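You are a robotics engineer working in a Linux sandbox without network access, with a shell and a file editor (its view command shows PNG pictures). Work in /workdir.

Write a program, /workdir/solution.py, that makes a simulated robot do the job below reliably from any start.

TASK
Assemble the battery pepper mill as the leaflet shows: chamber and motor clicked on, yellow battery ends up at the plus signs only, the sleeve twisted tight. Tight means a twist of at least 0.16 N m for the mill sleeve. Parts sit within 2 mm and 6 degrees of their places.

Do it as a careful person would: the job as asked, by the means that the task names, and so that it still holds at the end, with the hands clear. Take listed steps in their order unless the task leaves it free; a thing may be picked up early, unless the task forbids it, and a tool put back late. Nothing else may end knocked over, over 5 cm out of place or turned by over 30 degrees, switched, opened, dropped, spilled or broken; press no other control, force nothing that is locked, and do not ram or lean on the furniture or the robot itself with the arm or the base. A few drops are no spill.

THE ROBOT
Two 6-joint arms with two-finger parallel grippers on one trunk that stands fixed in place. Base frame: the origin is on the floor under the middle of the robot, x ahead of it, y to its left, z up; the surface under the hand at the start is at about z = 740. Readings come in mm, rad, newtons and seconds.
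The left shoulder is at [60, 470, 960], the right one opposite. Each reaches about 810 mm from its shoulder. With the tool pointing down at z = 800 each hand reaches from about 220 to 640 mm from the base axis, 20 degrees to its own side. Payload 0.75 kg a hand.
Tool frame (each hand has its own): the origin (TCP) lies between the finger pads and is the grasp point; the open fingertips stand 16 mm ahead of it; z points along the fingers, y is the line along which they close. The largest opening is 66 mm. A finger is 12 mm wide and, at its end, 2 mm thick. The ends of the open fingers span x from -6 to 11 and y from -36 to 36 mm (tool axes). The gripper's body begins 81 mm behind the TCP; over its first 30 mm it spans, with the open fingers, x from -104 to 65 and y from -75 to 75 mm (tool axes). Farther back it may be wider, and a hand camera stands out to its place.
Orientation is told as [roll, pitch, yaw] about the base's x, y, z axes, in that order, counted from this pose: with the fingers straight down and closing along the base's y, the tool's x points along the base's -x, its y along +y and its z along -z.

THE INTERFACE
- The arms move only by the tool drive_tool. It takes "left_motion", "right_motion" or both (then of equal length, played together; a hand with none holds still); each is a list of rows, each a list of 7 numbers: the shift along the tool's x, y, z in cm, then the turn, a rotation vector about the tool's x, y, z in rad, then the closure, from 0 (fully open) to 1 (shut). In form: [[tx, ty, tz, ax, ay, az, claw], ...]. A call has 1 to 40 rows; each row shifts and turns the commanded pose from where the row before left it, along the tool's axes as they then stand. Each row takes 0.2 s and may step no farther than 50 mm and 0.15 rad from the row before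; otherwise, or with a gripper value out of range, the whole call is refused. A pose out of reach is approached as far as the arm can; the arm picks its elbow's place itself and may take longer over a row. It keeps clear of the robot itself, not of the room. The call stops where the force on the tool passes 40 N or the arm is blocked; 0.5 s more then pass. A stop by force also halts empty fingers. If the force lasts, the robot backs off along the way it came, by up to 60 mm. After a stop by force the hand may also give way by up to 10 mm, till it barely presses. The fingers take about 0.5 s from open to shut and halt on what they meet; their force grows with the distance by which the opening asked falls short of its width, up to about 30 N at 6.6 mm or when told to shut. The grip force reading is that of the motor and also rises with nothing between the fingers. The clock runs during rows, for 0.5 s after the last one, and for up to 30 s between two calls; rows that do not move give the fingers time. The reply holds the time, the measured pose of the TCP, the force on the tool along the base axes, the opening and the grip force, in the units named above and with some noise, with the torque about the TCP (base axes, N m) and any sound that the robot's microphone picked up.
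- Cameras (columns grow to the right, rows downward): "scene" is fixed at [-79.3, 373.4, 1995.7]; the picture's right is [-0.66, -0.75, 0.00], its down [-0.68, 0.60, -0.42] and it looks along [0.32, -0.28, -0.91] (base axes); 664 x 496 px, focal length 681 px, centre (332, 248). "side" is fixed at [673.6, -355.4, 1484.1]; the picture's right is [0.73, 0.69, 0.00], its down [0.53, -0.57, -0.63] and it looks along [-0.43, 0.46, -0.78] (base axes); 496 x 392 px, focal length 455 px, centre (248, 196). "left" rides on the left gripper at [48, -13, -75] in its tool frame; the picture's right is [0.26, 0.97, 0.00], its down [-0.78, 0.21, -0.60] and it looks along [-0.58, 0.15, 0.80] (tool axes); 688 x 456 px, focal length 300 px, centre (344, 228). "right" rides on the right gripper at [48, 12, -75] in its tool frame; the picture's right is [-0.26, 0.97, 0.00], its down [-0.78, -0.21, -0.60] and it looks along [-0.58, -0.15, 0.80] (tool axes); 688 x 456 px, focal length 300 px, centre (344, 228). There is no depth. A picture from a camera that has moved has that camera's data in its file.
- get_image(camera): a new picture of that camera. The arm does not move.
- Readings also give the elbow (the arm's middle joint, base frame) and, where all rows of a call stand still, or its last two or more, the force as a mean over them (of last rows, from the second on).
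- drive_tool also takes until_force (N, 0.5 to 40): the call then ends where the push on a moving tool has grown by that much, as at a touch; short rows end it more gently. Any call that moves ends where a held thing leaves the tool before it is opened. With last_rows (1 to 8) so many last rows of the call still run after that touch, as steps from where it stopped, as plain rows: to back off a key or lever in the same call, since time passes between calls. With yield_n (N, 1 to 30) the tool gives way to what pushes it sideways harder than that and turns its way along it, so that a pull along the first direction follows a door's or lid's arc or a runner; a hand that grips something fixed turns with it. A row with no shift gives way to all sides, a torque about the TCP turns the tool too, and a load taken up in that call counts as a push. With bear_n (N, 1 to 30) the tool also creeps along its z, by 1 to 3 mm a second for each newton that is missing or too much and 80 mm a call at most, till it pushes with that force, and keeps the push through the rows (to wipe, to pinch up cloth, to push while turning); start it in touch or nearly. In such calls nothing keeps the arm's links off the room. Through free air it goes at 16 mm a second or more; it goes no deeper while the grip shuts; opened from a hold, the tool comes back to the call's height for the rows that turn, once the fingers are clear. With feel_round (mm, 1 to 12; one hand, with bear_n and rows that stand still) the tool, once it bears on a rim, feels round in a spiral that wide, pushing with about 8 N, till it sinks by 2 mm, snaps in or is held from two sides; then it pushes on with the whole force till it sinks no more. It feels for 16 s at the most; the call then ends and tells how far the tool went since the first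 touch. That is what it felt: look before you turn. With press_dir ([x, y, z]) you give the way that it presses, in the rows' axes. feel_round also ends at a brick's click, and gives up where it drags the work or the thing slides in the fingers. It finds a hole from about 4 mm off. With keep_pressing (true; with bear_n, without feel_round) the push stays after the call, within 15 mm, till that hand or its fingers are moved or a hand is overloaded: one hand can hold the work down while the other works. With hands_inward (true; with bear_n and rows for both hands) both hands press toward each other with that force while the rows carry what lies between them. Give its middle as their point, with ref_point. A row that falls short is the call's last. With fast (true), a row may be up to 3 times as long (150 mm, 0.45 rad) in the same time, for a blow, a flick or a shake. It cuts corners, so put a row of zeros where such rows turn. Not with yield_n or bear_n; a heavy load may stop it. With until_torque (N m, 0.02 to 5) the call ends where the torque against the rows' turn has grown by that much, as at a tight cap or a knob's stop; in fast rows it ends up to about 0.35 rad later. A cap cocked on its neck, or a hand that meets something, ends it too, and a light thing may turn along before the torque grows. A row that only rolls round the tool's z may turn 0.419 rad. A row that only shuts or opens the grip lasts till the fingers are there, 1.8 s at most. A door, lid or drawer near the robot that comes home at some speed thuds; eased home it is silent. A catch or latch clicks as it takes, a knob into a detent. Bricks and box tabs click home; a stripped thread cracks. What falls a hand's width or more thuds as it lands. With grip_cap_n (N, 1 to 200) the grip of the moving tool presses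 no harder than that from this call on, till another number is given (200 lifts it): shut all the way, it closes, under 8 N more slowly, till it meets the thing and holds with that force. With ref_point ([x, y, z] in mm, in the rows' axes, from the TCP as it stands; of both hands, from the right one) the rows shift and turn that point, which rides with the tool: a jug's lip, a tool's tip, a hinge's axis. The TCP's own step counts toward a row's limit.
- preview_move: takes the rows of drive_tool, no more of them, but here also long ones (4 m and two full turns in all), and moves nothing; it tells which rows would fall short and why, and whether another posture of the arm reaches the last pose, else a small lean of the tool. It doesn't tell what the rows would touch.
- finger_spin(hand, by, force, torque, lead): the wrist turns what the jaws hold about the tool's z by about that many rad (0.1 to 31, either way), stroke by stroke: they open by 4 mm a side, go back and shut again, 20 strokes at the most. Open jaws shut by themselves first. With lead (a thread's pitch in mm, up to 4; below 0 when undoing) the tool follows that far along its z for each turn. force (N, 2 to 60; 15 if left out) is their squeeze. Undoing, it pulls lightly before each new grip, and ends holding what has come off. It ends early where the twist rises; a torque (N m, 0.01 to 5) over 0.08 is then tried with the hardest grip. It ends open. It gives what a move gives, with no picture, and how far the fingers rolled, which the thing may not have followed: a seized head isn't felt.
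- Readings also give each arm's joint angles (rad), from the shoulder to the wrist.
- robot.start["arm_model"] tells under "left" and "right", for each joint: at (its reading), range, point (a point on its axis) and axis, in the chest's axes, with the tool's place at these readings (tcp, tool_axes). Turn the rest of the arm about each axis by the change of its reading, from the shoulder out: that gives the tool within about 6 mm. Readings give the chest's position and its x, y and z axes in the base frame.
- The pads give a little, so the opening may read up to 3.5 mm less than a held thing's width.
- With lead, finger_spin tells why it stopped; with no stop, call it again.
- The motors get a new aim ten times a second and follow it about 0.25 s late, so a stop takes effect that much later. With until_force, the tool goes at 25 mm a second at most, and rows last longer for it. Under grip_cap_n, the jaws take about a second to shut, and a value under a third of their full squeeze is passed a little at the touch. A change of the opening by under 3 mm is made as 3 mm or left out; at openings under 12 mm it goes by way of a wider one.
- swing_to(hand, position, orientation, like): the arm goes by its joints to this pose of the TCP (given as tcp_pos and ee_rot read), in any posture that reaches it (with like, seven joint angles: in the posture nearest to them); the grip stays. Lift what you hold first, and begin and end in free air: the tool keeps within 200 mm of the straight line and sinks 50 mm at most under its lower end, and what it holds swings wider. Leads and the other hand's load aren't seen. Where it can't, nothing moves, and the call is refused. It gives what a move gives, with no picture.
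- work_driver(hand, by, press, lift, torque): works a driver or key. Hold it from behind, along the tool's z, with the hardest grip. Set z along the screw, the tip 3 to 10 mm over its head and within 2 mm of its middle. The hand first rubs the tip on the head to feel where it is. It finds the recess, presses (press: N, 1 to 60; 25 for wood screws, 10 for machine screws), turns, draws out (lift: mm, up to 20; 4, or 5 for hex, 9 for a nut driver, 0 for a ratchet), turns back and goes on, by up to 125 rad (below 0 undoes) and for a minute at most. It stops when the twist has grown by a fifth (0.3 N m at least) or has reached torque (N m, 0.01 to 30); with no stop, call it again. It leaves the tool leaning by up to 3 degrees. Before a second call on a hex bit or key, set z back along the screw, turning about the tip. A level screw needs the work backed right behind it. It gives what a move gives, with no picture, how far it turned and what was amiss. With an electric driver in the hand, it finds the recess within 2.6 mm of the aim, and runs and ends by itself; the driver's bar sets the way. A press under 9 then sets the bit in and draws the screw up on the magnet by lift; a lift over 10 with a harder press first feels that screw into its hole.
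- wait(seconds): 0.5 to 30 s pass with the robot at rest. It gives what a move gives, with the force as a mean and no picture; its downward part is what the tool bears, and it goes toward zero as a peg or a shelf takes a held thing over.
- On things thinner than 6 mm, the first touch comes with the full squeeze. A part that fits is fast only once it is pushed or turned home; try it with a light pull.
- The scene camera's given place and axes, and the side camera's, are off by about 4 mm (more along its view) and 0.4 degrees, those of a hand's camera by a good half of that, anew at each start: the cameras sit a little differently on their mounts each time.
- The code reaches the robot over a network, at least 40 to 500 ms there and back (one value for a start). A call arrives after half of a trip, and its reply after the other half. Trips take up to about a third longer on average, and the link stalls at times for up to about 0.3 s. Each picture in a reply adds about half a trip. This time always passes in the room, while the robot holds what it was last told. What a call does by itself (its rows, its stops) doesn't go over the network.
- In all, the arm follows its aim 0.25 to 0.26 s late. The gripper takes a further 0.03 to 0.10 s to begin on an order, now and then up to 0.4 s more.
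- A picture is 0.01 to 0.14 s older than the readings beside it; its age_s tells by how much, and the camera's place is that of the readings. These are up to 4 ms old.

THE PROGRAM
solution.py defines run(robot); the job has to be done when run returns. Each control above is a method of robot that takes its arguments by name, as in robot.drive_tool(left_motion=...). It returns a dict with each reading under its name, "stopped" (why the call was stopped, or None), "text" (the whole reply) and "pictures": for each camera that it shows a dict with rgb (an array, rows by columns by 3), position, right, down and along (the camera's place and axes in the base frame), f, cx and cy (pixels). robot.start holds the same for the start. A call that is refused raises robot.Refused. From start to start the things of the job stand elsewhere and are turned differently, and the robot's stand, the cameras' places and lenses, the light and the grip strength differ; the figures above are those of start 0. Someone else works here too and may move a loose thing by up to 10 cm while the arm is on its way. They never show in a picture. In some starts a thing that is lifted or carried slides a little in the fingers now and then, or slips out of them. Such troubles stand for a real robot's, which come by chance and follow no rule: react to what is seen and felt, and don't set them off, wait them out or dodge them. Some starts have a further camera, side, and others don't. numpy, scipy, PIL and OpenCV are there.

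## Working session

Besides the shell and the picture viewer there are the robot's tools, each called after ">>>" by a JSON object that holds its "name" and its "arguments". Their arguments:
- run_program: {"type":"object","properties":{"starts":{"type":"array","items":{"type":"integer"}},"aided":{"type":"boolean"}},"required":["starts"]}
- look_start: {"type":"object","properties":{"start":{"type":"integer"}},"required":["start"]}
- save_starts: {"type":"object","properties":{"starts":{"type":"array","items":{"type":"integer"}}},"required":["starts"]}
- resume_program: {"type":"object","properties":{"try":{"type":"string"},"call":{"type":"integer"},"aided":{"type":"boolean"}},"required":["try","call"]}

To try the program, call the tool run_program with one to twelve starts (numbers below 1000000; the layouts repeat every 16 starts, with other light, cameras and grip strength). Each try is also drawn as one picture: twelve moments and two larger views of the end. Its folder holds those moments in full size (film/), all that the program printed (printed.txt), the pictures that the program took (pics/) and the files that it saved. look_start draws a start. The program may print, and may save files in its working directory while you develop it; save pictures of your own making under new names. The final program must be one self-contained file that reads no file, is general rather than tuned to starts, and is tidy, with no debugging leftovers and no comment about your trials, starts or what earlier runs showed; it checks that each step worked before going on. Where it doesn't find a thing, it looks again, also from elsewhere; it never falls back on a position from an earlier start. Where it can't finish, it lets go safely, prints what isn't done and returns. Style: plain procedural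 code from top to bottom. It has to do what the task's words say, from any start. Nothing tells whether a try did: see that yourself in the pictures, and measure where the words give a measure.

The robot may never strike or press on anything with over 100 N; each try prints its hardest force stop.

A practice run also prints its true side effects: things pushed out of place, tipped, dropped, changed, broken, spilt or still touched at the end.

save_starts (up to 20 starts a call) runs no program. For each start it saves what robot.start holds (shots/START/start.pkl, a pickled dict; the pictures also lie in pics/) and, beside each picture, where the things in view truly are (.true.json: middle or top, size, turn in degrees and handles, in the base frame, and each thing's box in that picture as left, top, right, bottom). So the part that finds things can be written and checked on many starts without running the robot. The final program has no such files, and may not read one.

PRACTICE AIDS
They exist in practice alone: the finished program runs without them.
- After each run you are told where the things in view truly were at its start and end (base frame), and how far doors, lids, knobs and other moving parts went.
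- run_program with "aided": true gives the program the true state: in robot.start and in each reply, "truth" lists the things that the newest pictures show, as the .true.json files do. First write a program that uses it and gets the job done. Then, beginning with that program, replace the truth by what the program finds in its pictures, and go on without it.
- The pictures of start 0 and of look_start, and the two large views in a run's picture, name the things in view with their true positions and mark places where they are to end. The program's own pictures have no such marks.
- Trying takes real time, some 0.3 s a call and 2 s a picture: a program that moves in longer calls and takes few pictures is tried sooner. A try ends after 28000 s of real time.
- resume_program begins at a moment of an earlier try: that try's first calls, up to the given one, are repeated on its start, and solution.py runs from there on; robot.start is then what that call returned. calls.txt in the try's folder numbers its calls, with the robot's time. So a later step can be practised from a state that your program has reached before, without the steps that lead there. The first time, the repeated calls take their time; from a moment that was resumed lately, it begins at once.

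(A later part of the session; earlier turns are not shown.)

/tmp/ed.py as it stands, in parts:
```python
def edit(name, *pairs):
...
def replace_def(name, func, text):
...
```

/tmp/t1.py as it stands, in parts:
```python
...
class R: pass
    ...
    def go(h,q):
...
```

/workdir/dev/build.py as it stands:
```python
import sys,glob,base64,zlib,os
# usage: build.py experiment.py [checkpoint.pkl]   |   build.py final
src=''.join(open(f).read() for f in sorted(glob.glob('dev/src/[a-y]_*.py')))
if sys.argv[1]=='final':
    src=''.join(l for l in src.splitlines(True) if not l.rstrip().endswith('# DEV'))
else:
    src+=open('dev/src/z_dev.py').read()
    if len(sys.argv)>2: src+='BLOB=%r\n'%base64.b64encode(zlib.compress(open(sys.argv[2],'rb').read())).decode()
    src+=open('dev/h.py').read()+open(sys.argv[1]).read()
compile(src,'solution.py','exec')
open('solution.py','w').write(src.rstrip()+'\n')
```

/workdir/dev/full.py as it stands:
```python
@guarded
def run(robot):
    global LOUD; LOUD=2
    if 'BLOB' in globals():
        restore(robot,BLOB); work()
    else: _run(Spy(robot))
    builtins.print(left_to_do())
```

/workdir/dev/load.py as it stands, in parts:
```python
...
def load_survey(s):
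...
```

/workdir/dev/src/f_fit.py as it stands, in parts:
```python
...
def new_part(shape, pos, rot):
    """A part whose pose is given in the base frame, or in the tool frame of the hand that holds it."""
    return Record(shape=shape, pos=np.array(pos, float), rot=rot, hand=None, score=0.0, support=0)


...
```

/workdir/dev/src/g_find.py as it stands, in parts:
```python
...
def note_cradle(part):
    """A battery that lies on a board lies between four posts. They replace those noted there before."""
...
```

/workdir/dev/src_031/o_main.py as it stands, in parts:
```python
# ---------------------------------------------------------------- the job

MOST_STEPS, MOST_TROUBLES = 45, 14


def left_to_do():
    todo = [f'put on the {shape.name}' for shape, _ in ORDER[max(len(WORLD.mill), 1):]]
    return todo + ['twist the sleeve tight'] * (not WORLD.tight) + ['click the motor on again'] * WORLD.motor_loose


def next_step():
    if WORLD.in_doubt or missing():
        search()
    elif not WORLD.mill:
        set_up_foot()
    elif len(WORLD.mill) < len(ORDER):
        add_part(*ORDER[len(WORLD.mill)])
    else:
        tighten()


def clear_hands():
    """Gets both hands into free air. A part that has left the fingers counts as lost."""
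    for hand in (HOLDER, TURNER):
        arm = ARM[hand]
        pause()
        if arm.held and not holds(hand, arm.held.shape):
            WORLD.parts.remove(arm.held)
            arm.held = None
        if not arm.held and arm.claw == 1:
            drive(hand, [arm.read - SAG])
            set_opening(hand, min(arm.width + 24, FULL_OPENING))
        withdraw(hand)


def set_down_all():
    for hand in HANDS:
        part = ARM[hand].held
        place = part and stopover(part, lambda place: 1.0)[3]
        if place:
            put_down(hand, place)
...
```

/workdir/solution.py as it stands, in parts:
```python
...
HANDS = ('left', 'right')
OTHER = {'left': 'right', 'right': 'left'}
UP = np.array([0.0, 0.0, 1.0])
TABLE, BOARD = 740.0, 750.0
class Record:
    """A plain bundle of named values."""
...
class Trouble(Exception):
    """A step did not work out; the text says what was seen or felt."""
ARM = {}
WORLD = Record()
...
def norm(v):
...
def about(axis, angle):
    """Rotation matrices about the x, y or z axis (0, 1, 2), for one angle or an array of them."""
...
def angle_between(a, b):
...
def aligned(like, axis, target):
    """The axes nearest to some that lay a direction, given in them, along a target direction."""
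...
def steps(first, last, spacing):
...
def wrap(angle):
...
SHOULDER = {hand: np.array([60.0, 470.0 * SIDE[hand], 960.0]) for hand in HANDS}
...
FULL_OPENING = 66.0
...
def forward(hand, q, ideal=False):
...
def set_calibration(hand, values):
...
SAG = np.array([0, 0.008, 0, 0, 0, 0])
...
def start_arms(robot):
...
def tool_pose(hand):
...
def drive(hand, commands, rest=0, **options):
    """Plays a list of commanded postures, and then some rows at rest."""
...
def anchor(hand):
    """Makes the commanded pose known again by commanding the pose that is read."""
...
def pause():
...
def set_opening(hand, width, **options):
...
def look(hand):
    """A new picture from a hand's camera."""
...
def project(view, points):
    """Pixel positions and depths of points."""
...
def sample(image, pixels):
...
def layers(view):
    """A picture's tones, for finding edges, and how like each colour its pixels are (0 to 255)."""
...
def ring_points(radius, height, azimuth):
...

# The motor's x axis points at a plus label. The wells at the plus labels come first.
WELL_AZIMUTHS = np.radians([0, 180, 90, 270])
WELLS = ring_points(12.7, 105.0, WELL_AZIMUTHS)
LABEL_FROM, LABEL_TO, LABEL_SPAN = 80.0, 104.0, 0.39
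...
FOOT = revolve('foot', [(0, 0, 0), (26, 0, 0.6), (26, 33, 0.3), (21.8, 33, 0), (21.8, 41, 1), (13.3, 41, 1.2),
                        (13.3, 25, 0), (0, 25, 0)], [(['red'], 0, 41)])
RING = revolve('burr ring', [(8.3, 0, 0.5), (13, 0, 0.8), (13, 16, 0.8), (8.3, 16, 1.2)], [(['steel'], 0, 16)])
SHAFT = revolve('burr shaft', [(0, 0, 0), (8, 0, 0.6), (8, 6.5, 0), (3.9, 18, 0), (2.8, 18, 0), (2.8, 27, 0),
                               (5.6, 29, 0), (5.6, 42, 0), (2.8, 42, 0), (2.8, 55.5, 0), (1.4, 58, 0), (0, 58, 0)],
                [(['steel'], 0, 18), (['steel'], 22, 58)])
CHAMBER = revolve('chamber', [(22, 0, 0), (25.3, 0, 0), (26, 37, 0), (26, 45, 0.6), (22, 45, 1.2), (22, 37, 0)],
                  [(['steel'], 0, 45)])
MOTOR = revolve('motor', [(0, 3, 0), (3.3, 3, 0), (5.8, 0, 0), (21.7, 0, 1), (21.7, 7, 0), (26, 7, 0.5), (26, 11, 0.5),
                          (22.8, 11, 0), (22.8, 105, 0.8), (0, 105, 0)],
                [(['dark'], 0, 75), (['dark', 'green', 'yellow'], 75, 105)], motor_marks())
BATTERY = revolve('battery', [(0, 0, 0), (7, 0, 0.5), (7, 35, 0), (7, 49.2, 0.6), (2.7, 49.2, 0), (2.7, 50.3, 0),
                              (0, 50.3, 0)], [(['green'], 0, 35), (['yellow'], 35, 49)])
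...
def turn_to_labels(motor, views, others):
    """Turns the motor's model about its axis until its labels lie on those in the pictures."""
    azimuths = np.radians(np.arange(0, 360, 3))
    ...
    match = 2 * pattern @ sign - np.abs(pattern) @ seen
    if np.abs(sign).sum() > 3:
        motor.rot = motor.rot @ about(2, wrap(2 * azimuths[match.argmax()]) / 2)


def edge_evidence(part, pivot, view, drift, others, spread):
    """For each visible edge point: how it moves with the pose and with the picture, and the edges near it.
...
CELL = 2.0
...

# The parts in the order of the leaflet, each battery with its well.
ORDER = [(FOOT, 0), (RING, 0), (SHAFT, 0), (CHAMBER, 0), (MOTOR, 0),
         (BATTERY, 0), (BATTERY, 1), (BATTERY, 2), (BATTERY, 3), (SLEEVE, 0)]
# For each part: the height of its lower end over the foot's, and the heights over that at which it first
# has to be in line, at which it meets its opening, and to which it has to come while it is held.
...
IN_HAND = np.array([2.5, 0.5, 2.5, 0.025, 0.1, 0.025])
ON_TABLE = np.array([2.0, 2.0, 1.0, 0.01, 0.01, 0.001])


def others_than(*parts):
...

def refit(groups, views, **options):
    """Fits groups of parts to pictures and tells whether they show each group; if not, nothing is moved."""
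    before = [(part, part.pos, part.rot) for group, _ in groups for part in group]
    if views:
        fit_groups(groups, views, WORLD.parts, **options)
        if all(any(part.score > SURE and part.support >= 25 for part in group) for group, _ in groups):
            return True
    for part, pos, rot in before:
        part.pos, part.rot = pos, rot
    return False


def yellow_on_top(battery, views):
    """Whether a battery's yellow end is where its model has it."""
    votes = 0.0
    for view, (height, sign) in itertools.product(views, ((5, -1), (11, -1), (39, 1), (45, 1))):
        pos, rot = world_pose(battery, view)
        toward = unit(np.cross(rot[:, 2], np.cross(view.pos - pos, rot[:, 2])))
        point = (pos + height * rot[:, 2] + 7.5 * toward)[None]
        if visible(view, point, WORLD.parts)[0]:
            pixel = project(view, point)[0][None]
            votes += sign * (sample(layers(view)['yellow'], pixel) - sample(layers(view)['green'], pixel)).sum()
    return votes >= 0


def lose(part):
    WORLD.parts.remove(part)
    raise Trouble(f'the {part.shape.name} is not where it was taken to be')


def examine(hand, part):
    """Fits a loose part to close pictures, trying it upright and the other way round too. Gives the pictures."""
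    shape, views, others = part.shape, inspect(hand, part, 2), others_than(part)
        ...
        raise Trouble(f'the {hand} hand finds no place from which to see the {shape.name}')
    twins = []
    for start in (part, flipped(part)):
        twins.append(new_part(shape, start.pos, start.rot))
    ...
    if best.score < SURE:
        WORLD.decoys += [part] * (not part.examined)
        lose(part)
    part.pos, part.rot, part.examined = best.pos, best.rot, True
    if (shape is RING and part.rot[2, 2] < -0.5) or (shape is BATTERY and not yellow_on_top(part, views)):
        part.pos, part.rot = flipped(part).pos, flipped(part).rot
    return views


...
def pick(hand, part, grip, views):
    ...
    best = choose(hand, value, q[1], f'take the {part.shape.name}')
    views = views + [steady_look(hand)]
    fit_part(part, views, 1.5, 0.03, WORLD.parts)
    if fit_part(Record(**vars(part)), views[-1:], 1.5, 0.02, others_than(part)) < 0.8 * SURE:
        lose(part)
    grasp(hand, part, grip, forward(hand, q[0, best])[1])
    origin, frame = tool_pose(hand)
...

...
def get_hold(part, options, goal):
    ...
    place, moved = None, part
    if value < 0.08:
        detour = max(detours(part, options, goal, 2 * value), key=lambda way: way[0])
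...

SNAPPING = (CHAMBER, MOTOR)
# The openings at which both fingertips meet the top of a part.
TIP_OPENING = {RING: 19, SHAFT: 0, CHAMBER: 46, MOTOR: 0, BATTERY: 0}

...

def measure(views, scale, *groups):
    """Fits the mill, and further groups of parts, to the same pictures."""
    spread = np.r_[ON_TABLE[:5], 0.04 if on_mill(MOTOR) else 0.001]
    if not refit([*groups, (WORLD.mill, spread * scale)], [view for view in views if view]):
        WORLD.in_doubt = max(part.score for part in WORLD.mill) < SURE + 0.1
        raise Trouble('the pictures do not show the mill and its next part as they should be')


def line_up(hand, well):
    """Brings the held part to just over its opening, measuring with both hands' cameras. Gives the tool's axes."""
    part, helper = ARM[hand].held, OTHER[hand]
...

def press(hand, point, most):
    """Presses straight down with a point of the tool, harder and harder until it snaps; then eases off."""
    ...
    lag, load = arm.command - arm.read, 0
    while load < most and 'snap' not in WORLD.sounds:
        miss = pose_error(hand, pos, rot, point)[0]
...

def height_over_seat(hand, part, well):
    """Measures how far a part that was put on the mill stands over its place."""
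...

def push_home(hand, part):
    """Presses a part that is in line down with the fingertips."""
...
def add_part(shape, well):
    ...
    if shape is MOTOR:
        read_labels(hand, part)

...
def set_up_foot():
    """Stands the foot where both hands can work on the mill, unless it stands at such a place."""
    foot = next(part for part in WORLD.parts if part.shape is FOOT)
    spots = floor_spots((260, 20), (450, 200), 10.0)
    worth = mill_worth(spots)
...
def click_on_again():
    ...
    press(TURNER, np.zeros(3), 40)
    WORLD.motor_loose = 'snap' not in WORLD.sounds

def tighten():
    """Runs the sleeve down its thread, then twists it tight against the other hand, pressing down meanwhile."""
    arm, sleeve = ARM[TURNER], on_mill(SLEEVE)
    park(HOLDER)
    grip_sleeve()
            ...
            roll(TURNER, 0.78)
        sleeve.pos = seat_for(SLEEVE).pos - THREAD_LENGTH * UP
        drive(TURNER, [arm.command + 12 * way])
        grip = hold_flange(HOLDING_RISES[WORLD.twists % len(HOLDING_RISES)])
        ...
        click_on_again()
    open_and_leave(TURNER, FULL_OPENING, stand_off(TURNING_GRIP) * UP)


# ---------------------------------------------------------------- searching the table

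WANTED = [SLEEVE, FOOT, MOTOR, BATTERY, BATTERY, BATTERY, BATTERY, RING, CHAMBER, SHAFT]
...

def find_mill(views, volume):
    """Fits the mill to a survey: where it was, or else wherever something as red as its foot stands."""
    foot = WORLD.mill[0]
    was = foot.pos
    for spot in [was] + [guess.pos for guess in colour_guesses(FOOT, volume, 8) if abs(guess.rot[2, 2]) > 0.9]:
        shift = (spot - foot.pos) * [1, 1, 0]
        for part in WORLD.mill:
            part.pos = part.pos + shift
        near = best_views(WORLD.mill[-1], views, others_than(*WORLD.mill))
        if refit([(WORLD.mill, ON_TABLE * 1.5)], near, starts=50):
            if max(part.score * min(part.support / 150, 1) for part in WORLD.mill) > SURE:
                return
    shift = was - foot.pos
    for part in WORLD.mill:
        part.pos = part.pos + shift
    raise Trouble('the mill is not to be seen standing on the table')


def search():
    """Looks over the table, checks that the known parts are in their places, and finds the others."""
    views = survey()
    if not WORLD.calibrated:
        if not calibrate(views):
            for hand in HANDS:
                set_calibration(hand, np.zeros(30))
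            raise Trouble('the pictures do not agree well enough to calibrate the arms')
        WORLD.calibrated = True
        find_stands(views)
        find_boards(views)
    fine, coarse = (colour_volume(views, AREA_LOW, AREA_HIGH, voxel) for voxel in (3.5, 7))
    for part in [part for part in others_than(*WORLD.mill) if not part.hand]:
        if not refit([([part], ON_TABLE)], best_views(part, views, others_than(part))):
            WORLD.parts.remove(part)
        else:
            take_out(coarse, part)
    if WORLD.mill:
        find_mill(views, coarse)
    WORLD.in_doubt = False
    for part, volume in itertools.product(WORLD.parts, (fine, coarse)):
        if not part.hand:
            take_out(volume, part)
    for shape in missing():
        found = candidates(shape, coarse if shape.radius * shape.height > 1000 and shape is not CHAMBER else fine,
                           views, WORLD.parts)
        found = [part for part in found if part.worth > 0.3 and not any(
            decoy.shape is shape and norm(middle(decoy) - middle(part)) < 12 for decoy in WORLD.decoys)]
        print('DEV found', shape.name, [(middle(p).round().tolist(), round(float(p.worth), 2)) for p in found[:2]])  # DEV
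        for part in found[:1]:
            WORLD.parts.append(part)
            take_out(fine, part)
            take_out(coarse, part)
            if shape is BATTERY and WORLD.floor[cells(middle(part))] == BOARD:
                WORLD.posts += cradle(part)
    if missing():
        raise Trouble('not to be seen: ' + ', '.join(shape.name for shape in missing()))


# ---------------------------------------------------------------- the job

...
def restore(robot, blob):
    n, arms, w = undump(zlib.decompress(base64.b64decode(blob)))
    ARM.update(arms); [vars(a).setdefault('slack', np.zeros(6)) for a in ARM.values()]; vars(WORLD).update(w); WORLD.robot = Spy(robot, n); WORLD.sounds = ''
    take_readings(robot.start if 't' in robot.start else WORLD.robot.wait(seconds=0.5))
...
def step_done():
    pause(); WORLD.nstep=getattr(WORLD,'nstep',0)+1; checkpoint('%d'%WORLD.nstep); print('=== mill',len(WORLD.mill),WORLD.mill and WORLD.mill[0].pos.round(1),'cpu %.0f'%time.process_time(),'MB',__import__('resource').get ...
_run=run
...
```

```bash
cd /workdir; cat dev/src/e_cal.py | head -60; cat dev/d1.py; cat dev/g1.py; cat dev/sf.py
```

```text
# ---------------------------------------------------------------- calibration

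# Poses of the left hand for the survey (x, y, z, azimuth, dip, roll); the right hand mirrors them.
SURVEY = [(290, 70, 965, 0, 90, 10), (260, 60, 1000, 0, 90, 20), (440, 150, 980, 0, 90, -10),
          (400, 380, 990, -110, 75, -150), (410, 290, 1000, -110, 45, -170), (320, 340, 990, -40, 45, -170),
          (450, 320, 970, -60, 45, -110), (380, 380, 970, -90, 60, -110), (450, 260, 955, 0, 90, 70),
          (330, 240, 1000, 40, 60, 170), (350, 180, 1000, 40, 30, -160), (480, 200, 965, 30, 60, -170),
          (300, 420, 980, -30, 38, 40)]
PARKING = (300, 340, 1020, 0, 90, 0)
# How far each arm may be off: joint zeros, their change with the angle, the base, the camera's mount.
CALIBRATION_SPREAD = np.tile([0.03, 0.02, 0.02, 0.04, 0.04, 0.08] + [0.002] * 12
                             + [1, 1, 1, 0.005, 0.005, 0.0001] + [3, 2, 3, 0.003, 0.003, 0.003], 2)


def mirrored_posture(hand, pose):
    x, y, z, azimuth, dip, roll = pose
    s = SIDE[hand]
    return inverse(hand, np.array([x, s * y, z], float), tool_axes(*np.radians([s * azimuth, dip, s * roll])))


def features(view):
    grey = cv2.cvtColor(view.rgb, cv2.COLOR_RGB2GRAY)
    grey = np.clip(grey * (150.0 / max(np.percentile(grey, 70), 30)), 0, 255).astype(np.uint8)
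    free = cv2.erode(1 - covered_pixels(view), np.ones((11, 11), np.uint8))
    spots, descriptors = cv2.SIFT_create(1500, contrastThreshold=0.012, enable_precise_upscale=True
                                         ).detectAndCompute(grey, free)
    if descriptors is None:
        return np.zeros((0, 2)), np.zeros((0, 128), np.float32)
    return np.array([s.pt for s in spots]), np.sqrt(descriptors / descriptors.sum(axis=1, keepdims=True))


def match_features(a, b, slack):
    """Index pairs of like features whose rays meet, within slack rad, over the table."""
    if min(len(a.spots), len(b.spots)) < 10 or norm(a.pos - b.pos) < 25:
        return []
    ray_a, ray_b = rays(a, a.spots), rays(b, b.spots)
    across = unit(np.cross(unit(b.pos - a.pos), ray_a))
    distance = 2 - 2 * a.descriptors @ b.descriptors.T + 9.0 * (np.abs(across @ ray_b.T) > 2 * slack + 0.03)
    best = distance.argmin(axis=1)
    first, second = np.partition(distance, 1, axis=1)[:, :2].T
    index = np.flatnonzero((first < 0.6 * second) & (first < 0.3)
                           & (distance.argmin(axis=0)[best] == np.arange(len(best))))
    index = index[np.abs((across[index] * ray_b[best[index]]).sum(axis=1)) < slack]
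    if slack > 0.02:
        if len(index) < 12:
            return []
        inliers = cv2.findEssentialMat((a.spots[index] - a.centre) / a.f, (b.spots[best[index]] - b.centre) / b.f,
                                       np.eye(3), cv2.RANSAC, 0.999, 0.8 / a.f)[1]
        index = index[inliers.ravel() > 0] if inliers is not None and inliers.sum() >= 10 else []
    return [(i, best[i]) for i in index]


def meeting_point(origins, directions):
    """The point nearest to some rays, and how well they fix it (0 for parallel rays)."""
    across = np.eye(3) - directions[:, :, None] * directions[:, None, :]
    total = across.sum(axis=0)
    return (np.linalg.solve(total + 1e-9 * np.eye(3), np.einsum('nij,nj->i', across, origins)),
            np.linalg.eigvalsh(total)[0])


exec(open('dev/load.py').read())
LOG=[]
def print(*a): LOG.append(' '.join(str(x) for x in a).replace('np.float64','').replace('np.int64','').replace('np.float32',''))
for s in map(int,sys.argv[1:]):
    V=load_survey(s); TP=undump('dev/cal/w%d.pkl'%s)[0]; t=time.time(); off=np.median([middle(p)-p.true for p in TP if p.score>.3],0)
    find_stands(V); find_boards(V); vols=[colour_volume(V,AREA_LOW,AREA_HIGH,x) for x in (3.5,7)]; t1=time.time()-t
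    known=[]; out='L%d st%d t%.0f '%(s,len(WORLD.stands),t1); bad=[]
    for k in [SLEEVE,FOOT,MOTOR]+[BATTERY]*4+[RING,CHAMBER,SHAFT]:
        LOG.clear(); C=candidates(k,vols[k in (SLEEVE,FOOT,MOTOR)],V,known); T=[p.true+off for p in TP if p.shape is k]
        if not C: out+=k.name+' NONE '; bad+=LOG[:5]; continue
        P=C[0]; [take_out(v,P) for v in vols]; known.append(P); err=lambda P:min(norm(middle(P)-x) for x in T); e=err(P)
        out+='|%s %.0f %.2f/%.2f %.0f'%(k.name[-3:],e,P.worth,max([c.worth for c in C if err(c)>10],default=0),np.degrees(np.arccos(P.rot[2,2])))
        if e>6: bad+=[l for l in LOG][:0]+['%s true %s nearest guess %s'%(k.name,T[0].round(),[(round(err(c)),round(c.worth,2)) for c in sorted(C,key=err)[:2]]), 'took %s'%middle(P).round()]
    builtins.print(out,'t%.0f'%(time.time()-t),flush=True); [builtins.print('    ',l) for l in bad]
    dump('dev/cal/f%d'%s,(known,WORLD.floor,WORLD.stands))
exec(open('dev/load.py').read())
def setup(s):
    n,a,w=undump('dev/cal/%d.pkl'%s); ARM.update(a); vars(WORLD).update(w)
    parts,WORLD.floor,WORLD.stands=undump('dev/cal/f%d.pkl'%s)
    T=true_parts(s)
    for i,p in enumerate(parts):
        if p.shape is RING and p.rot[2,2]<0: parts[i]=p=flipped(p)
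        if p.shape in (RING,CHAMBER):
            t=[t for t in T if t.shape is p.shape][0]
            if t.t['tilt']<1: parts[i]=t
    WORLD.parts=parts; WORLD.posts=[h for p in parts if p.shape is BATTERY for h in cradle(p)]
    WORLD.mill=[]; WORLD.reply={'t':0}
    for h in HANDS: ARM[h].read=parked(h); ARM[h].width=66
def nm(h,g): return '%s%d/%g'%(h[0],round(np.degrees(np.arccos(-g.rot[2,2]))),g.reach) if g else '--'
if __name__=='__main__':
  for s in map(int,sys.argv[1:]):
    setup(s); t=time.time(); foot=[p for p in WORLD.parts if p.shape is FOOT][0]
    spots=floor_spots((260,20),(450,200),10.); w=mill_worth(spots); here=mill_worth(foot.pos[None])[0]
    out='L%d foot %s %.2f -> %s %.2f'%(s,foot.pos[:2].round(),here,spots[w.argmax()][:2],w.max())
    if here<min(0.5,0.75*w.max()):
        pl=new_part(FOOT,spots[w.argmax()],np.eye(3)); v,h,g=best_way(takes(foot,[foot]),table_options,pl,[foot]); out+=' move %.2f %s'%(v,nm(h,g)); foot.pos,foot.rot=pl.pos,pl.rot
    WORLD.mill=[foot]
    for k,well in ORDER[1:]:
        seat=seat_for(k,well)
        (v,h,g),P=max(((best_way(takes(p,[p]),seat_options,seat,[p]),p) for p in WORLD.parts if p.shape is k and p not in WORLD.mill),key=lambda x:x[0][0])
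        out+='|%s %.2f %s'%(k.name[-3:],v,nm(h,g))
        if v<0.1:
            t0=time.time(); v,h,g,pl=stopover(P,lambda pl:best_way(takes(pl,[P]),seat_options,seat,[P])[0]); out+=' RELAY %.2f %s %s t%.0f'%(v,nm(h,g),middle(pl).round() if pl else '',time.time()-t0)
        P.pos,P.rot=seat.pos,seat.rot; WORLD.mill.append(P)
    print(out,'t%.0f'%(time.time()-t),flush=True)
# show fits: run index[:viewpos] ...
exec(open('dev/load.py').read())
run=glob.glob('runs/%s*'%sys.argv[1])[0]; V=load_views(run+'/views.pkl'); F=undump(run+'/fits.pkl'); ims=[]; labs=[]
if len(sys.argv)==2:
    for i,(P,vs) in enumerate(F): print(i,P[0].shape.name,len(P),round(float(P[0].score),2),vs,end=' | ')
    sys.exit()
import os
for a in sys.argv[2:]:
    P,vs=F[int(a.split(':')[0])]
    for k in ([vs[int(a.split(':')[1])]] if ':' in a else vs):
        ims.append(overlay(V[k],P,n=int(os.environ.get('N',370)),zoom=float(os.environ.get('Z',1.6)))); labs.append('%s v%d %s'%(a,k,V[k].camera))
mosaic(ims,'dev/m1.png',min(len(ims),int(os.environ.get('C',3))),labels=labs)
```

```bash
cd /workdir; cat > /tmp/w1.py <<'EOF'
exec(open('/workdir/dev/ed.py').read())
# ---- j
edit('j_', '''# The parts in the order of the leaflet, each battery with its well.
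ORDER = [(FOOT, 0), (RING, 0), (SHAFT, 0), (CHAMBER, 0), (MOTOR, 0),
         (BATTERY, 0), (BATTERY, 1), (BATTERY, 2), (BATTERY, 3), (SLEEVE, 0)]
''', '''# The parts in the order of the leaflet.
ORDER = [FOOT, RING, SHAFT, CHAMBER, MOTOR, BATTERY, BATTERY, BATTERY, BATTERY, SLEEVE]
''')
replace_def('j_', 'seat_for', '''
def next_seat():
    """Where the next part belongs on the mill. The batteries for the minus wells go in upside down."""
    foot, shape = WORLD.mill[0], ORDER[len(WORLD.mill)]
    height, clear, entry, release = SEATS[shape]
    seat = new_part(shape, foot.pos + height * foot.rot[:, 2], foot.rot)
    if shape is BATTERY:
        well = WORLD.wells[len(WORLD.mill) - ORDER.index(BATTERY)]
        seat.pos += on_mill(MOTOR).rot @ (WELLS[well] * [1, 1, 0])
        seat = seat if well in PLUS_WELLS else flipped(seat)
    seat.clear, seat.hover, seat.entry, seat.release = clear, clear + 25, entry, release
    return seat
''')
edit('d_shape', '''# The motor's x axis points at a plus label. The wells at the plus labels come first.
WELL_AZIMUTHS = np.radians([0, 180, 90, 270])
''', '''# The motor's x axis points at a plus label. The plus labels are yellow, the minus labels green.
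WELL_AZIMUTHS, PLUS_WELLS, MINUS_WELLS = np.radians([0, 180, 90, 270]), (0, 1), (2, 3)
''')
edit('f_', 'hand=None, score=0.0, support=0)', 'hand=None, score=0.0, support=0, checks=0)',
 '''    """Turns the motor's model about its axis until its labels lie on those in the pictures."""''',
 '''    """Turns the motor's model about its axis until its labels lie on those in the pictures; tells if they do."""''',
 '''    if np.abs(sign).sum() > 3:
        motor.rot = motor.rot @ about(2, wrap(2 * azimuths[match.argmax()]) / 2)
''', '''    if np.abs(sign).sum() > 3:
        motor.rot = motor.rot @ about(2, wrap(2 * azimuths[match.argmax()]) / 2)
    print('DEV labels', np.abs(sign).sum().round(1), (pattern[match.argmax()] @ sign).round(1), seen.sum().round(1)) if LOUD > 1 else 0  # DEV
    return pattern[match.argmax()] @ sign > max(0.6 * np.abs(sign).sum(), 6)
''')
# ---- k
edit('k_', '''def refit(groups''', '''def loose_parts(shape):
    return [part for part in others_than(*WORLD.mill) if part.shape is shape]


def group_score(group):
    """How well the last fit laid the edges of some parts on those in the pictures, from 0 to 1."""
    support = sum(part.support for part in group)
    return sum(part.score * part.support for part in group) / support if support >= 25 else 0.0


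def states(parts):
    return [(part, dict(vars(part))) for part in parts]


def recall(saved, shift=0.0):
    for part, state in saved:
        vars(part).update(state, pos=state['pos'] + shift)


def refit(groups''')
replace_def('k_', 'refit', '''
def refit(groups, views, **options):
    """Fits groups of parts to pictures and tells whether they show each group; if not, nothing is moved."""
    before = states(part for group, _ in groups for part in group)
    if views:
        fit_groups(groups, views, WORLD.parts, **options)
        if all(group_score(group) > SURE for group, _ in groups):
            return True
    recall(before)
    return False


def locate(group, views, shifts=NEARBY):
    """Like refit, for a group on the table that may have been pushed: it is tried at each of these shifts."""
    before, best = states(group), (SURE, None)
    for shift in shifts if views else ():
        recall(before, shift)
        for reach, starts in ((2.5, 100), (2.0, 30)):
            fit_groups([(group, ON_TABLE * [reach, reach, 1, 1, 1, 1])], views, WORLD.parts, starts=starts)
        best = max(best, (group_score(group) - 0.04 * shift.any(), states(group)), key=lambda tried: tried[0])
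        TRACE.append('%.2f' % group_score(group))  # DEV
    recall(best[1] or before)
    print('DEV locate', group[-1].shape.name, len(group), len(views), *TRACE, (group[0].pos - before[0][1]['pos']).round(1)); TRACE.clear()  # DEV
    return best[1] is not None
''')
edit('k_', '''ON_TABLE = np.array([2.0, 2.0, 1.0, 0.01, 0.01, 0.001])
''', '''ON_TABLE = np.array([2.0, 2.0, 1.0, 0.01, 0.01, 0.001])
NEARBY = np.vstack([np.zeros(3), ring_points(14.0, 0.0, AZIMUTHS[::6])])
''')
replace_def('k_', 'yellow_on_top', '''
def colour_at(part, radius, heights, colour, views):
    """How like a colour (0 to 1) some rings round a part look, where the pictures show them."""
    rings, seen = ring_points(radius, np.array(heights)[:, None], AZIMUTHS).reshape(-1, 3), [np.zeros(5)]
    for view in views:
        pos, rot = world_pose(part, view)
        points = pos + rings @ rot.T
        seen.append(sample(layers(view)[colour], project(view, points)[0][None])[0, visible(view, points, WORLD.parts)])
    return np.concatenate(seen).mean() / 255


def polarity(battery, views):
    """Above 0 if a battery's yellow end is where its model has it, below 0 if it is the other end."""
    return sum(sign * (colour_at(battery, 7.5, heights, 'yellow', views) - colour_at(battery, 7.5, heights, 'green', views))
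               for heights, sign in (((39, 45), 1), ((5, 11), -1)))
''')
replace_def('k_', 'lose', '''
def lose(part):
    WORLD.parts.remove(part)
    WORLD.decoys.append(part)
    WORLD.in_doubt = True
    raise Trouble(f'the {part.shape.name} is not where it was taken to be')
''')
edit('k_', '''    twins = []
    for start in''', '''    locate([part], views)
    twins = []
    for start in''',
'''        WORLD.decoys += [part] * (not part.examined)
''', '',
'''    part.pos, part.rot, part.examined = best.pos, best.rot, True
    if (shape is RING and part.rot[2, 2] < -0.5) or (shape is BATTERY and not yellow_on_top(part, views)):
        part.pos, part.rot = flipped(part).pos, flipped(part).rot
''', '''    part.pos, part.rot = best.pos, best.rot
    print('DEV polarity', polarity(part, views)) if shape is BATTERY else 0  # DEV
    if (shape is RING and part.rot[2, 2] < -0.5) or (shape is BATTERY and polarity(part, views) < 0):
        part.pos, part.rot = flipped(part).pos, flipped(part).rot
    note_cradle(part)
''',
'''    views = views + [steady_look(hand)]
    fit_part(part, views, 1.5, 0.03, WORLD.parts)
    if fit_part(Record(**vars(part)), views[-1:], 1.5, 0.02, others_than(part)) < 0.8 * SURE:
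        lose(part)
''', '''    views, examined = views + [steady_look(hand)], middle(part)
    if not locate([part], views[-1:]) or norm(middle(part) - examined) > 5:
        raise Trouble(f'the {part.shape.name} is not seen where it lay a moment ago')
    fit_part(part, views, 1.5, 0.03, WORLD.parts)
''',
'if value < 0.08:', 'if value < 0.2:')
# ---- l
replace_def('l_', 'measure', '''
def measure(views, scale, *groups):
    """Fits the mill, and further groups of parts, to the same pictures. From scale 1 on it may have been pushed."""
    views, spread = [view for view in views if view], np.r_[ON_TABLE[:5], 0.04 if on_mill(MOTOR) else 0.001]
    if scale >= 1 and not locate(WORLD.mill, views):
        WORLD.in_doubt = True
        raise Trouble('the mill is not where it was taken to be')
    if not refit([*groups, (WORLD.mill, spread * scale)], views):
        raise Trouble('the pictures do not show the mill and its next part as they should be')
''')
replace_def('l_', 'line_up', '''
def line_up(hand):
    """Brings the held part to just over its opening, measuring with both hands' cameras. Gives the tool's axes."""
    part, helper, seat = ARM[hand].held, OTHER[hand], next_seat()
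    value, q = seat_options(hand, part, seat, [part])
    best = choose(hand, value, q[1], f'bring the {part.shape.name} to the mill')
    like = forward(hand, q[0, best])[1]

    def side_view(known):
        return look_at(helper, junction(next_seat()), [known], [part], 120.0, q[:, best], steepest=0.7)

    measure([side_view(check_hold(hand)), steady_look(hand)], 1.5, ([part], IN_HAND * 1.5))
    if norm(next_seat().pos - seat.pos) > 12:
        raise Trouble('the mill has been moved')
    for height in (8, 6, 4):
        seat = next_seat()
        glide(hand, *pose_over(part, seat, seat.clear + height, like), part.pos + ends(seat)[0] * part.rot[:, 2], -UP)
        first = steady_look(helper)
        views = [first, side_view(first), look(hand)]
        before = world_pose(part)[0] - seat.pos
        measure(views, 0.7, ([part], IN_HAND * 0.7))
        print('DEV lined', [bool(v) for v in views], (world_pose(part)[0] - next_seat().pos - before).round(1), round(part.score, 2), round(group_score(WORLD.mill), 2))  # DEV
        if norm(world_pose(part)[0] - next_seat().pos - before) < 1.8:
            break
    return like
''')
replace_def('l_', 'put_on', '''
def put_on(hand):
    """Lowers the held part into its place, clicks it on if it is of that kind, and lets go."""
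    part, like = ARM[hand].held, line_up(hand)
    seat, snaps = next_seat(), part.shape in SNAPPING
    tip, goal = part.pos + ends(seat)[0] * part.rot[:, 2], seat.release - 2.0 * snaps
    WORLD.sounds = ''
    height = goal + glide(hand, *pose_over(part, seat, goal, like), tip, -UP)
    print('DEV height', round(height, 1), 'entry', seat.entry, 'release', seat.release, ARM[hand].force)  # DEV
    if height > min(seat.entry - 1.5, seat.release + 6):
        raise Trouble(f'the {part.shape.name} stops {height:.0f} mm over its place')
    if snaps:
        press(hand, tip, 36)
    width = WIDTH[part.shape] + 5 if part.shape in (RING, BATTERY) else opening_for(part.shape)
    let_go(hand, width, way_out(part, tool_pose(hand)[1]))
    part.pos, part.rot, part.checks = seat.pos, aligned(part.rot, UP, seat.rot[:, 2]), MOST_CHECKS
''')
replace_def('l_', 'height_over_seat', '''
def seen_on_mill(part, views):
    """Fits the next part to pictures, at or over its seat, and tells whether they show it there."""
    seat, spread = next_seat(), np.array([1, 1, 3, 0.02, 0.02, 0.02])
    twins = [new_part(part.shape, seat.pos + rise * UP, part.rot) for rise in steps(0, seat.entry, 9)]
    for twin in twins:
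        fit_part(twin, views, spread[:3], spread[3:], others_than(part))
    best = max(twins, key=lambda twin: twin.score * twin.support ** 0.5)
    part.pos, part.rot = best.pos, best.rot
    print('DEV seated?', [(round(float(t.score), 2), int(t.support)) for t in twins], colour_at(part, 10.6, [16.6], 'red', views) if part.shape is RING else polarity(part, views) if part.shape is BATTERY else '')  # DEV
    if part.shape is RING and colour_at(part, 10.6, [16.6], 'red', views) > 0.5:
        return False
    if part.shape is BATTERY and polarity(part, views) < 0.2:
        return False
    return refit([([part], spread), (WORLD.mill, ON_TABLE)], views)
''')
replace_def('l_', 'push_home', '''
def push_home(part):
    """Presses a part that is in line down with the fingertips."""
    shape, upper = part.shape, ends(part)[1]
    grip = new_grip(shape, np.pi * (upper == 0), 0.0, upper, FINGERTIP)
    grip.pos[0] += 4 * (TIP_OPENING[shape] == 0)
    hand = max(HANDS, key=lambda hand: table_options(hand, grip, part, WORLD.parts)[0].max())
    value, q = table_options(hand, grip, part, [part] + WORLD.mill)
    park(OTHER[hand])
    set_opening(hand, TIP_OPENING[shape])
    best = choose(hand, value, q[1], f'press the {shape.name}')
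    side = look_at(OTHER[hand], skin_points(part), [], [part], 150.0, q[:2, best], steepest=0.7)
    if not refit([([part] + WORLD.mill, ON_TABLE)], [view for view in (side, steady_look(hand)) if view]):
        raise Trouble(f'the {shape.name} is not seen under the fingertips')
    rot = aligned(forward(hand, q[0, best])[1], UP, -UP)
    sunk = middle(part)[2] - middle(next_seat())[2] + 2
    if glide(hand, part.pos - rot @ grip.pos - sunk * UP, rot, FINGERTIP * UP, -UP) > 1:
        press(hand, FINGERTIP * UP, 40 if shape in SNAPPING else 8)
    shift_hand(hand, 40 * UP)
''')
replace_def('l_', 'add_part', '''
def add_part():
    """Puts the next part on the mill, or makes a move that prepares that."""
    seat = next_seat()
    loose = loose_parts(seat.shape)
    if len(loose) > 1:
        loose.sort(key=lambda part: (not part.hand, -best_way(takes(part, [part]), seat_options, seat, [part])[0]))
    hand = get_hold(loose[0], seat_options, seat)
    if hand:
        put_on(hand)


def check_seat(part):
    """Counts a part as fitted once it is seen in its place, and presses it if it is not home.

    When its checks are used up, it counts as loose again, and so is taken off and put on anew.
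    """
    shape, views = part.shape, []
    part.checks -= 1
    points = skin_points(part) if shape is not RING else junction(next_seat())
    for hand in HANDS:
        views += filter(None, [look_at(hand, points, views, [part], 110 + 0.5 * shape.height, steepest=0.8)])
    if not locate(WORLD.mill + [part], views) or not seen_on_mill(part, views):
        lose(part)
    seat = next_seat()
    off, lean = middle(part) - middle(seat), angle_between(part.rot[:, 2], seat.rot[:, 2])
    print('DEV off seat', shape.name, off.round(1), np.degrees(lean).round(1), round(part.score, 2), part.support, WORLD.sounds)  # DEV
    if norm(off[:2]) > 2.5 or lean > 0.1 or off[2] > 1.6 or (shape in SNAPPING and part.checks and not clicked()):
        if part.checks and shape in TIP_OPENING:
            push_home(part)
        raise Trouble(f'the {shape.name} was not home: {norm(off):.1f} mm and {np.degrees(lean):.0f} degrees off')
    part.pos, part.rot, part.checks = seat.pos, aligned(part.rot, UP, seat.rot[:, 2]), 0
    WORLD.mill.append(part)
''')
replace_def('l_', 'read_labels', '''
def read_labels():
    """Finds out which wells are at the plus labels. Of each kind, the one farther from the batteries is filled first."""
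    motor, views = on_mill(MOTOR), []
    top = motor.pos + np.concatenate([ring_points(23.5, height, AZIMUTHS[::3]) for height in (LABEL_FROM, 106)])
    for hand in HANDS:
        views += filter(None, [look_at(hand, top, views, [motor], 130.0, steepest=0.75)])
    if not turn_to_labels(motor, views, others_than(motor)):
        raise Trouble('the labels of the motor cannot be read')
    measure(views, 1.0)
    source = SHOULDER['left' if sum(part.pos[1] - motor.pos[1] for part in loose_parts(BATTERY)) > 0 else 'right']
    WORLD.wells = [well for kind in (PLUS_WELLS, MINUS_WELLS)
                   for well in sorted(kind, key=lambda well: (motor.rot @ WELLS[well]) @ (source - motor.pos))]
''')
edit('l_', '''    foot = next(part for part in WORLD.parts if part.shape is FOOT)
    spots = floor_spots((260, 20), (450, 200), 10.0)''', '''    foot = loose_parts(FOOT)[0]
    spots = floor_spots((285, 20), (450, 200), 10.0)''',
'''SNAPPING = (CHAMBER, MOTOR)
''', '''SNAPPING = (CHAMBER, MOTOR)
MOST_CHECKS = 3
''',
'''def press(hand, point, most):''', '''def clicked():
    return 'snap' in WORLD.sounds


def press(hand, point, most):''',
'''while load < most and 'snap' not in WORLD.sounds:''', '''while load < most and not clicked():''')
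edit('m_', '''    WORLD.motor_loose = 'snap' not in WORLD.sounds''', '''    WORLD.motor_loose = not clicked()''',
'''        sleeve.pos = seat_for(SLEEVE).pos - THREAD_LENGTH * UP
''', '''        sleeve.pos = foot.pos + (SEATS[SLEEVE][0] - THREAD_LENGTH) * foot.rot[:, 2]
''',
'''    arm, sleeve = ARM[TURNER], on_mill(SLEEVE)
''', '''    arm, sleeve, foot = ARM[TURNER], on_mill(SLEEVE), on_mill(FOOT)
''',
'''    open_and_leave(TURNER, FULL_OPENING, stand_off(TURNING_GRIP) * UP)
''', '''    open_and_leave(TURNER, FULL_OPENING, stand_off(TURNING_GRIP) * UP)
    measure([steady_look(HOLDER), look(TURNER)], 1.0)
    if WORLD.motor_loose or not WORLD.tight:
        raise Trouble('the motor has come loose' if WORLD.tight else 'the sleeve does not feel tight yet')
''')
# ---- n
replace_def('n_', 'find_mill', '''
def find_mill(views, volume):
    """Fits the mill to a survey: where it was, or else wherever something as red as its foot stands.

    A mill that is not found and has nothing clicked on it yet is looked for as single parts.
    """
    foot, before, best = WORLD.mill[0], states(WORLD.mill), (SURE, None)
    spots = [guess.pos for guess in colour_guesses(FOOT, volume, 8) if abs(guess.rot[2, 2]) > 0.9]
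    for shift in [np.zeros(3)] + [(spot - foot.pos) * [1, 1, 0] for spot in spots]:
        recall(before, shift)
        if locate(WORLD.mill, best_views(WORLD.mill[-1], views, others_than(*WORLD.mill), 5), NEARBY[:1]):
            best = max(best, (group_score(WORLD.mill), states(WORLD.mill)), key=lambda tried: tried[0])
    recall(best[1] or before)
    if not best[1]:
        if on_mill(CHAMBER):
            raise Trouble('the mill is not to be seen standing on the table')
        WORLD.parts, WORLD.mill = others_than(*WORLD.mill), []


def find_part(shape, views, volume):
    """A missing part: on the mill if it is the next one and is seen there, else the best match on the table."""
    if WORLD.mill and shape is ORDER[len(WORLD.mill)] and (shape is not BATTERY or WORLD.wells):
        part = next_seat()
        if seen_on_mill(part, best_views(part, views, WORLD.parts, 5)) and part.score > SURE + 0.05:
            part.checks = MOST_CHECKS
            return part
    found = candidates(shape, volume, views, WORLD.parts)
    for part in found:
        part.worth -= 0.15 * sum(decoy.shape is shape and norm(middle(decoy) - middle(part)) < 12
                                 for decoy in WORLD.decoys)
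    print('DEV found', shape.name, [(middle(p).round().tolist(), round(float(p.worth), 2)) for p in found[:2]])  # DEV
    return max((part for part in found if part.worth > 0.33), key=lambda part: part.worth, default=None)
''')
replace_def('n_', 'search', '''
def search():
    """Looks over the table, checks that the known parts are in their places, and finds the others."""
    views = survey()
    if not WORLD.calibrated:
        if not calibrate(views):
            for hand in HANDS:
                set_calibration(hand, np.zeros(30))
            raise Trouble('the pictures do not agree well enough to calibrate the arms')
        WORLD.calibrated = True
        find_stands(views)
        find_boards(views)
    find_parts(views)
    WORLD.in_doubt = bool(missing()) and WORLD.surveys < 2
    if missing():
        raise Trouble('not to be seen: ' + ', '.join(shape.name for shape in missing()))


def find_parts(views):
    fine, coarse = (colour_volume(views, AREA_LOW, AREA_HIGH, voxel) for voxel in (3.5, 7))

    def account_for(part):
        take_out(fine, part)
        take_out(coarse, part)
        note_cradle(part)

    for part in others_than(*WORLD.mill):
        if not part.hand:
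            if locate([part], best_views(part, views, others_than(part), 5), NEARBY[:1]) and part.score > SURE + 0.05:
                account_for(part)
            else:
                WORLD.parts.remove(part)
    if WORLD.mill:
        find_mill(views, coarse)
    for part in WORLD.mill:
        account_for(part)
    for shape in missing():
        part = find_part(shape, views, coarse if shape in (FOOT, MOTOR, SLEEVE) else fine)
        if part:
            WORLD.parts.append(part)
            account_for(part)
''')
# ---- o
open('/workdir/dev/src/o_main.py','w').write('''# ---------------------------------------------------------------- the job

MOST_STEPS, MOST_TROUBLES = 80, 10


def left_to_do():
    todo = [f'put on the {shape.name}' for shape in ORDER[max(len(WORLD.mill), 1):]]
    return todo + ['twist the sleeve tight'] * (not WORLD.tight) + ['click the motor on again'] * WORLD.motor_loose


def next_step():
    unchecked, to_fit = [part for part in WORLD.parts if part.checks], ORDER[len(WORLD.mill):]
    if WORLD.in_doubt or (to_fit and not loose_parts(to_fit[0])):
        search()
    elif not WORLD.mill:
        set_up_foot()
    elif unchecked:
        check_seat(unchecked[0])
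    elif on_mill(MOTOR) and not WORLD.wells:
        read_labels()
    elif to_fit:
        add_part()
    else:
        tighten()


def clear_hands():
    """Gets both hands into free air. A part that has left the fingers counts as lost."""
    for hand in (HOLDER, TURNER):
        arm = ARM[hand]
        pause()
        if arm.held and not holds(hand, arm.held.shape):
            WORLD.parts.remove(arm.held)
            arm.held, WORLD.in_doubt = None, True
        if not arm.held and arm.claw == 1:
            drive(hand, [arm.read - SAG])
            set_opening(hand, min(arm.width + 24, FULL_OPENING))
        withdraw(hand)
        if arm.adrift:
            park(hand)
            anchor(hand)


def set_down_all():
    for hand in HANDS:
        part = ARM[hand].held
        place = part and stopover(part, lambda place: 1.0)[3]
        if place:
            put_down(hand, place)


def attempt(action):
    """Carries out an action and tells whether it worked; if not, it prints why."""
    try:
        action()
        return True
    except (Trouble, WORLD.robot.Refused, ValueError) as trouble:
        print(traceback.format_exc()) if not isinstance(trouble, Trouble) else 0; TRACE.clear()  # DEV
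        print(f'{WORLD.reply["t"]:.0f} s: {trouble}')
        return False


def run(robot):
    start_arms(robot)
    vars(WORLD).update(parts=[], mill=[], wells=[], stands=[], posts=[], decoys=[], surveys=0, twists=0, troubles=0,
                       calibrated=False, in_doubt=True, tight=False, motor_loose=False, rng=np.random.default_rng(0),
                       floor=np.full(grid_points(AREA_LOW, AREA_HIGH, CELL, [TABLE]).shape[:2], TABLE))
    work()


def work():
    for _ in range(MOST_STEPS):
        todo = left_to_do()
        if not todo or WORLD.troubles > MOST_TROUBLES:
            break
        if not attempt(next_step):
            WORLD.troubles += 1
            attempt(clear_hands)
        if len(left_to_do()) < len(todo):
            WORLD.troubles = 0
        step_done()  # DEV
    for action in (set_down_all, clear_hands, lambda: park(HOLDER), lambda: park(TURNER)):
        attempt(action)
    print('Not done: ' + ', '.join(left_to_do()) if left_to_do() else 'The mill is assembled and twisted tight.')


''')
edit('z_', "[vars(a).setdefault('slack', np.zeros(6)) for a in ARM.values()]; ", "")
EOF
python3 /tmp/w1.py && python3 dev/build.py dev/full.py && python3 -m pyflakes solution.py 2>&1 | head; grep -n "seat_for\|yellow_on_top\|examined\|cradle" dev/src/*.py | cut -c1-150
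```

```text
python3.13: No module named pyflakes
dev/src/g_find.py:83:def note_cradle(part):
dev/src/k_pick.py:104:    note_cradle(part)
dev/src/k_pick.py:162:    views, examined = views + [steady_look(hand)], middle(part)
dev/src/k_pick.py:163:    if not locate([part], views[-1:]) or norm(middle(part) - examined) > 5:
dev/src/n_search.py:91:        note_cradle(part)
```

```bash
cd /workdir; cat > dev/lint.py <<'EOF'
import ast,sys,builtins,symtable
src=open(sys.argv[1] if len(sys.argv)>1 else 'solution.py').read()
top=symtable.symtable(src,'s','exec'); defined={s.get_name() for s in top.get_symbols() if s.is_assigned() or s.is_imported() or s.is_namespace()}
used=set()
def walk(t):
    for s in t.get_symbols():
        if s.is_referenced() and (s.is_global() or t is top): used.add(s.get_name())
        if t is not top and s.is_local() and not s.is_referenced() and s.get_name() not in('_','.0') and not any(s.get_name() in [x.get_name() for x in c.get_symbols()] for c in t.get_children()): print('unused local',t.get_name(),s.get_name())
    for c in t.get_children(): walk(c)
walk(top)
print('undefined',used-defined-set(dir(builtins))); print('unused',defined-used)
print('long lines',[i+1 for i,l in enumerate(src.splitlines()) if len(l)>120][:40], len(src.splitlines()))
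EOF
cp solution.py /tmp/keep.py; python3 dev/build.py final; python3 dev/lint.py; cp /tmp/keep.py solution.py
cat > dev/d2.py <<'EOF'
exec(open('dev/load.py').read())
LOG=[]
def print(*a): LOG.append(' '.join(str(x) for x in a).replace('np.float64','').replace('np.int64','').replace('np.float32',''))
for s in map(int,sys.argv[1:]):
    V=load_survey(s); TP=undump('dev/cal/w%d.pkl'%s)[0]; t=time.time(); off=np.median([middle(p)-p.true for p in TP if p.score>.3],0)
    vars(WORLD).update(parts=[],mill=[],posts=[],decoys=[],wells=[])
    find_stands(V); find_boards(V); find_parts(V); out='L%d st%d '%(s,len(WORLD.stands))
    for P in WORLD.parts:
        e=min(norm(middle(P)-p.true-off) for p in TP if p.shape is P.shape)
        out+='|%s %.0f%s %.2f %.0f'%(P.shape.name[-3:],e,'!!!'*int(e>6),P.worth,np.degrees(np.arccos(P.rot[2,2])))
    builtins.print(out,[m.name for m in missing()],'t%.0f'%(time.time()-t),__import__('resource').getrusage(0).ru_maxrss//1024,flush=True)
    dump('dev/cal/f%d'%s,(WORLD.parts,WORLD.floor,WORLD.stands))
EOF
export OMP_NUM_THREADS=1 OPENBLAS_NUM_THREADS=1; (python3 dev/d2.py 0 1 2 3 4 5 6 7 > /tmp/a.txt 2>&1 &  python3 dev/d2.py 8 9 10 11 12 13 14 15 > /tmp/b.txt 2>&1; wait); cat /tmp/a.txt /tmp/b.txt
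```

```text
unused local Record __init__
unused local colour_map view
unused local convex y0
unused local convex y1
unused local camera_motion by_joint
unused local fit_groups slop
unused local find_stands ridge
unused local note_cradle along
unused local note_cradle i
unused local note_cradle j
unused local best_views others
unused local best_views cloud
unused local arm_solids pos
unused local arm_solids rot
unused local arm_solids side
unused local clearance ignore
unused local look_at ignore
unused local ease hand
unused local ease pos
unused local ease rot
unused local roominess hand
unused local roominess width
unused local roominess ignore
unused local takes ignore
unused local room_at ignore
unused local others_than parts
unused local loose_parts shape
unused local junction base
unused local junction radius
unused local find_mill foot
unused local lambda place
undefined set()
unused {'run', 'top', 'back', 'ledge'}
long lines [508, 1701, 2032] 2350
L0 st2 |eve 1 0.81 90|oot 1 0.81 1|tor 0 0.65 91|ery 0 0.62 89|ery 0 0.68 90|ery 0 0.63 88|ery 1 0.64 89|ing 1 0.87 179|ber 1 0.72 0|aft 1 0.63 0 [] t12 414
L1 st2 |eve 1 0.82 90|oot 1 0.84 0|tor 1 0.62 91|ery 1 0.60 89|ery 1 0.54 89|ery 1 0.56 90|ery 1 0.56 89|ing 0 0.86 179|ber 1 0.69 0|aft 1 0.63 0 [] t11 428
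L2 st1 |eve 2 0.81 90|oot 2 0.85 1|tor 2 0.61 91|ery 1 0.60 89|ery 1 0.55 89|ery 1 0.62 89|ery 2 0.59 90|ing 4 0.88 179|ber 3 0.71 0|aft 2 0.60 1 [] t11 428
L3 st2 |eve 2 0.78 99|oot 2 0.84 1|tor 3 0.65 92|ery 1 0.53 90|ery 1 0.53 89|ery 0 0.57 89|ery 2 0.54 89|ing 1 0.85 179|ber 2 0.75 0|aft 2 0.66 0 [] t11 449
L4 st1 |eve 1 0.69 89|oot 1 0.81 1|tor 1 0.63 97|ery 1 0.49 89|ery 1 0.48 89|ery 0 0.47 90|ery 1 0.46 88|ing 1 0.84 179|ber 1 0.64 0|aft 2 0.70 0 [] t16 449
L5 st1 |eve 1 0.75 90|oot 1 0.76 0|tor 2 0.52 91|ery 1 0.63 89|ery 1 0.59 89|ery 1 0.59 89|ery 0 0.56 90|ing 1 0.76 178|ber 2 0.61 20|aft 1 0.56 0 [] t15 454
L6 st1 |eve 2 0.80 90|oot 1 0.82 1|tor 3 0.59 98|ery 2 0.62 90|ery 2 0.59 90|ery 1 0.59 90|ery 1 0.56 90|ing 5 0.51 21|ber 3 0.64 0|aft 2 0.61 0 [] t13 455
L7 st1 |eve 3 0.75 90|oot 1 0.83 0|tor 3 0.52 91|ery 1 0.70 89|ery 0 0.65 90|ery 1 0.69 89|ery 2 0.71 89|ing 1 0.85 153|ber 2 0.62 20|aft 1 0.61 0 [] t10 455
L8 st1 |eve 2 0.77 90|oot 1 0.84 1|tor 2 0.54 97|ery 0 0.55 89|ery 1 0.59 90|ery 0 0.57 91|ery 1 0.55 90|ing 1 0.83 178|ber 1 0.77 13|aft 1 0.66 0 [] t12 414
L9 st1 |eve 2 0.74 90|oot 1 0.78 1|tor 5 0.51 98|ery 0 0.67 90|ery 1 0.70 89|ery 1 0.68 89|ery 1 0.69 90|ing 3 0.80 179|ber 3 0.66 0|aft 2 0.68 1 [] t14 433
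L10 st2 |eve 2 0.69 90|oot 2 0.83 0|tor 4 0.63 89|ery 1 0.55 89|ery 1 0.54 87|ery 0 0.51 89|ery 1 0.46 89|ing 2 0.86 178|ber 3 0.62 0|aft 2 0.68 0 [] t16 439
L11 st1 |eve 1 0.75 90|oot 1 0.80 1|tor 2 0.54 92|ery 0 0.54 89|ery 1 0.55 89|ery 1 0.50 89|ery 1 0.48 89|ing 0 0.82 178|ber 1 0.67 0|aft 0 0.60 0 [] t13 449
L12 st1 |eve 2 0.77 90|oot 2 0.84 1|tor 1 0.60 92|ery 2 0.69 90|ery 1 0.68 89|ery 1 0.70 89|ery 1 0.64 90|ing 4 0.94 2|ber 3 0.69 1|aft 3 0.60 91 [] t11 452
L13 st1 |eve 4 0.76 90|oot 2 0.84 1|tor 2 0.61 92|ery 3 0.56 89|ery 4 0.55 88|ery 5 0.52 89|ery 3 0.49 89|ing 4 0.87 149|ber 3 0.72 0|aft 2 0.61 0 [] t14 453
L14 st1 |eve 4 0.74 90|oot 1 0.82 1|tor 1 0.62 91|ery 2 0.60 89|ery 3 0.65 89|ery 4 0.62 89|ery 3 0.61 89|ing 4 0.87 179|ber 4 0.71 0|aft 2 0.68 0 [] t10 454
L15 st1 |eve 1 0.74 0|oot 1 0.83 1|tor 1 0.67 91|ery 1 0.64 90|ery 0 0.60 89|ery 1 0.57 89|ery 1 0.60 89|ing 2 0.91 150|ber 1 0.73 0|aft 1 0.64 0 [] t11 454
```

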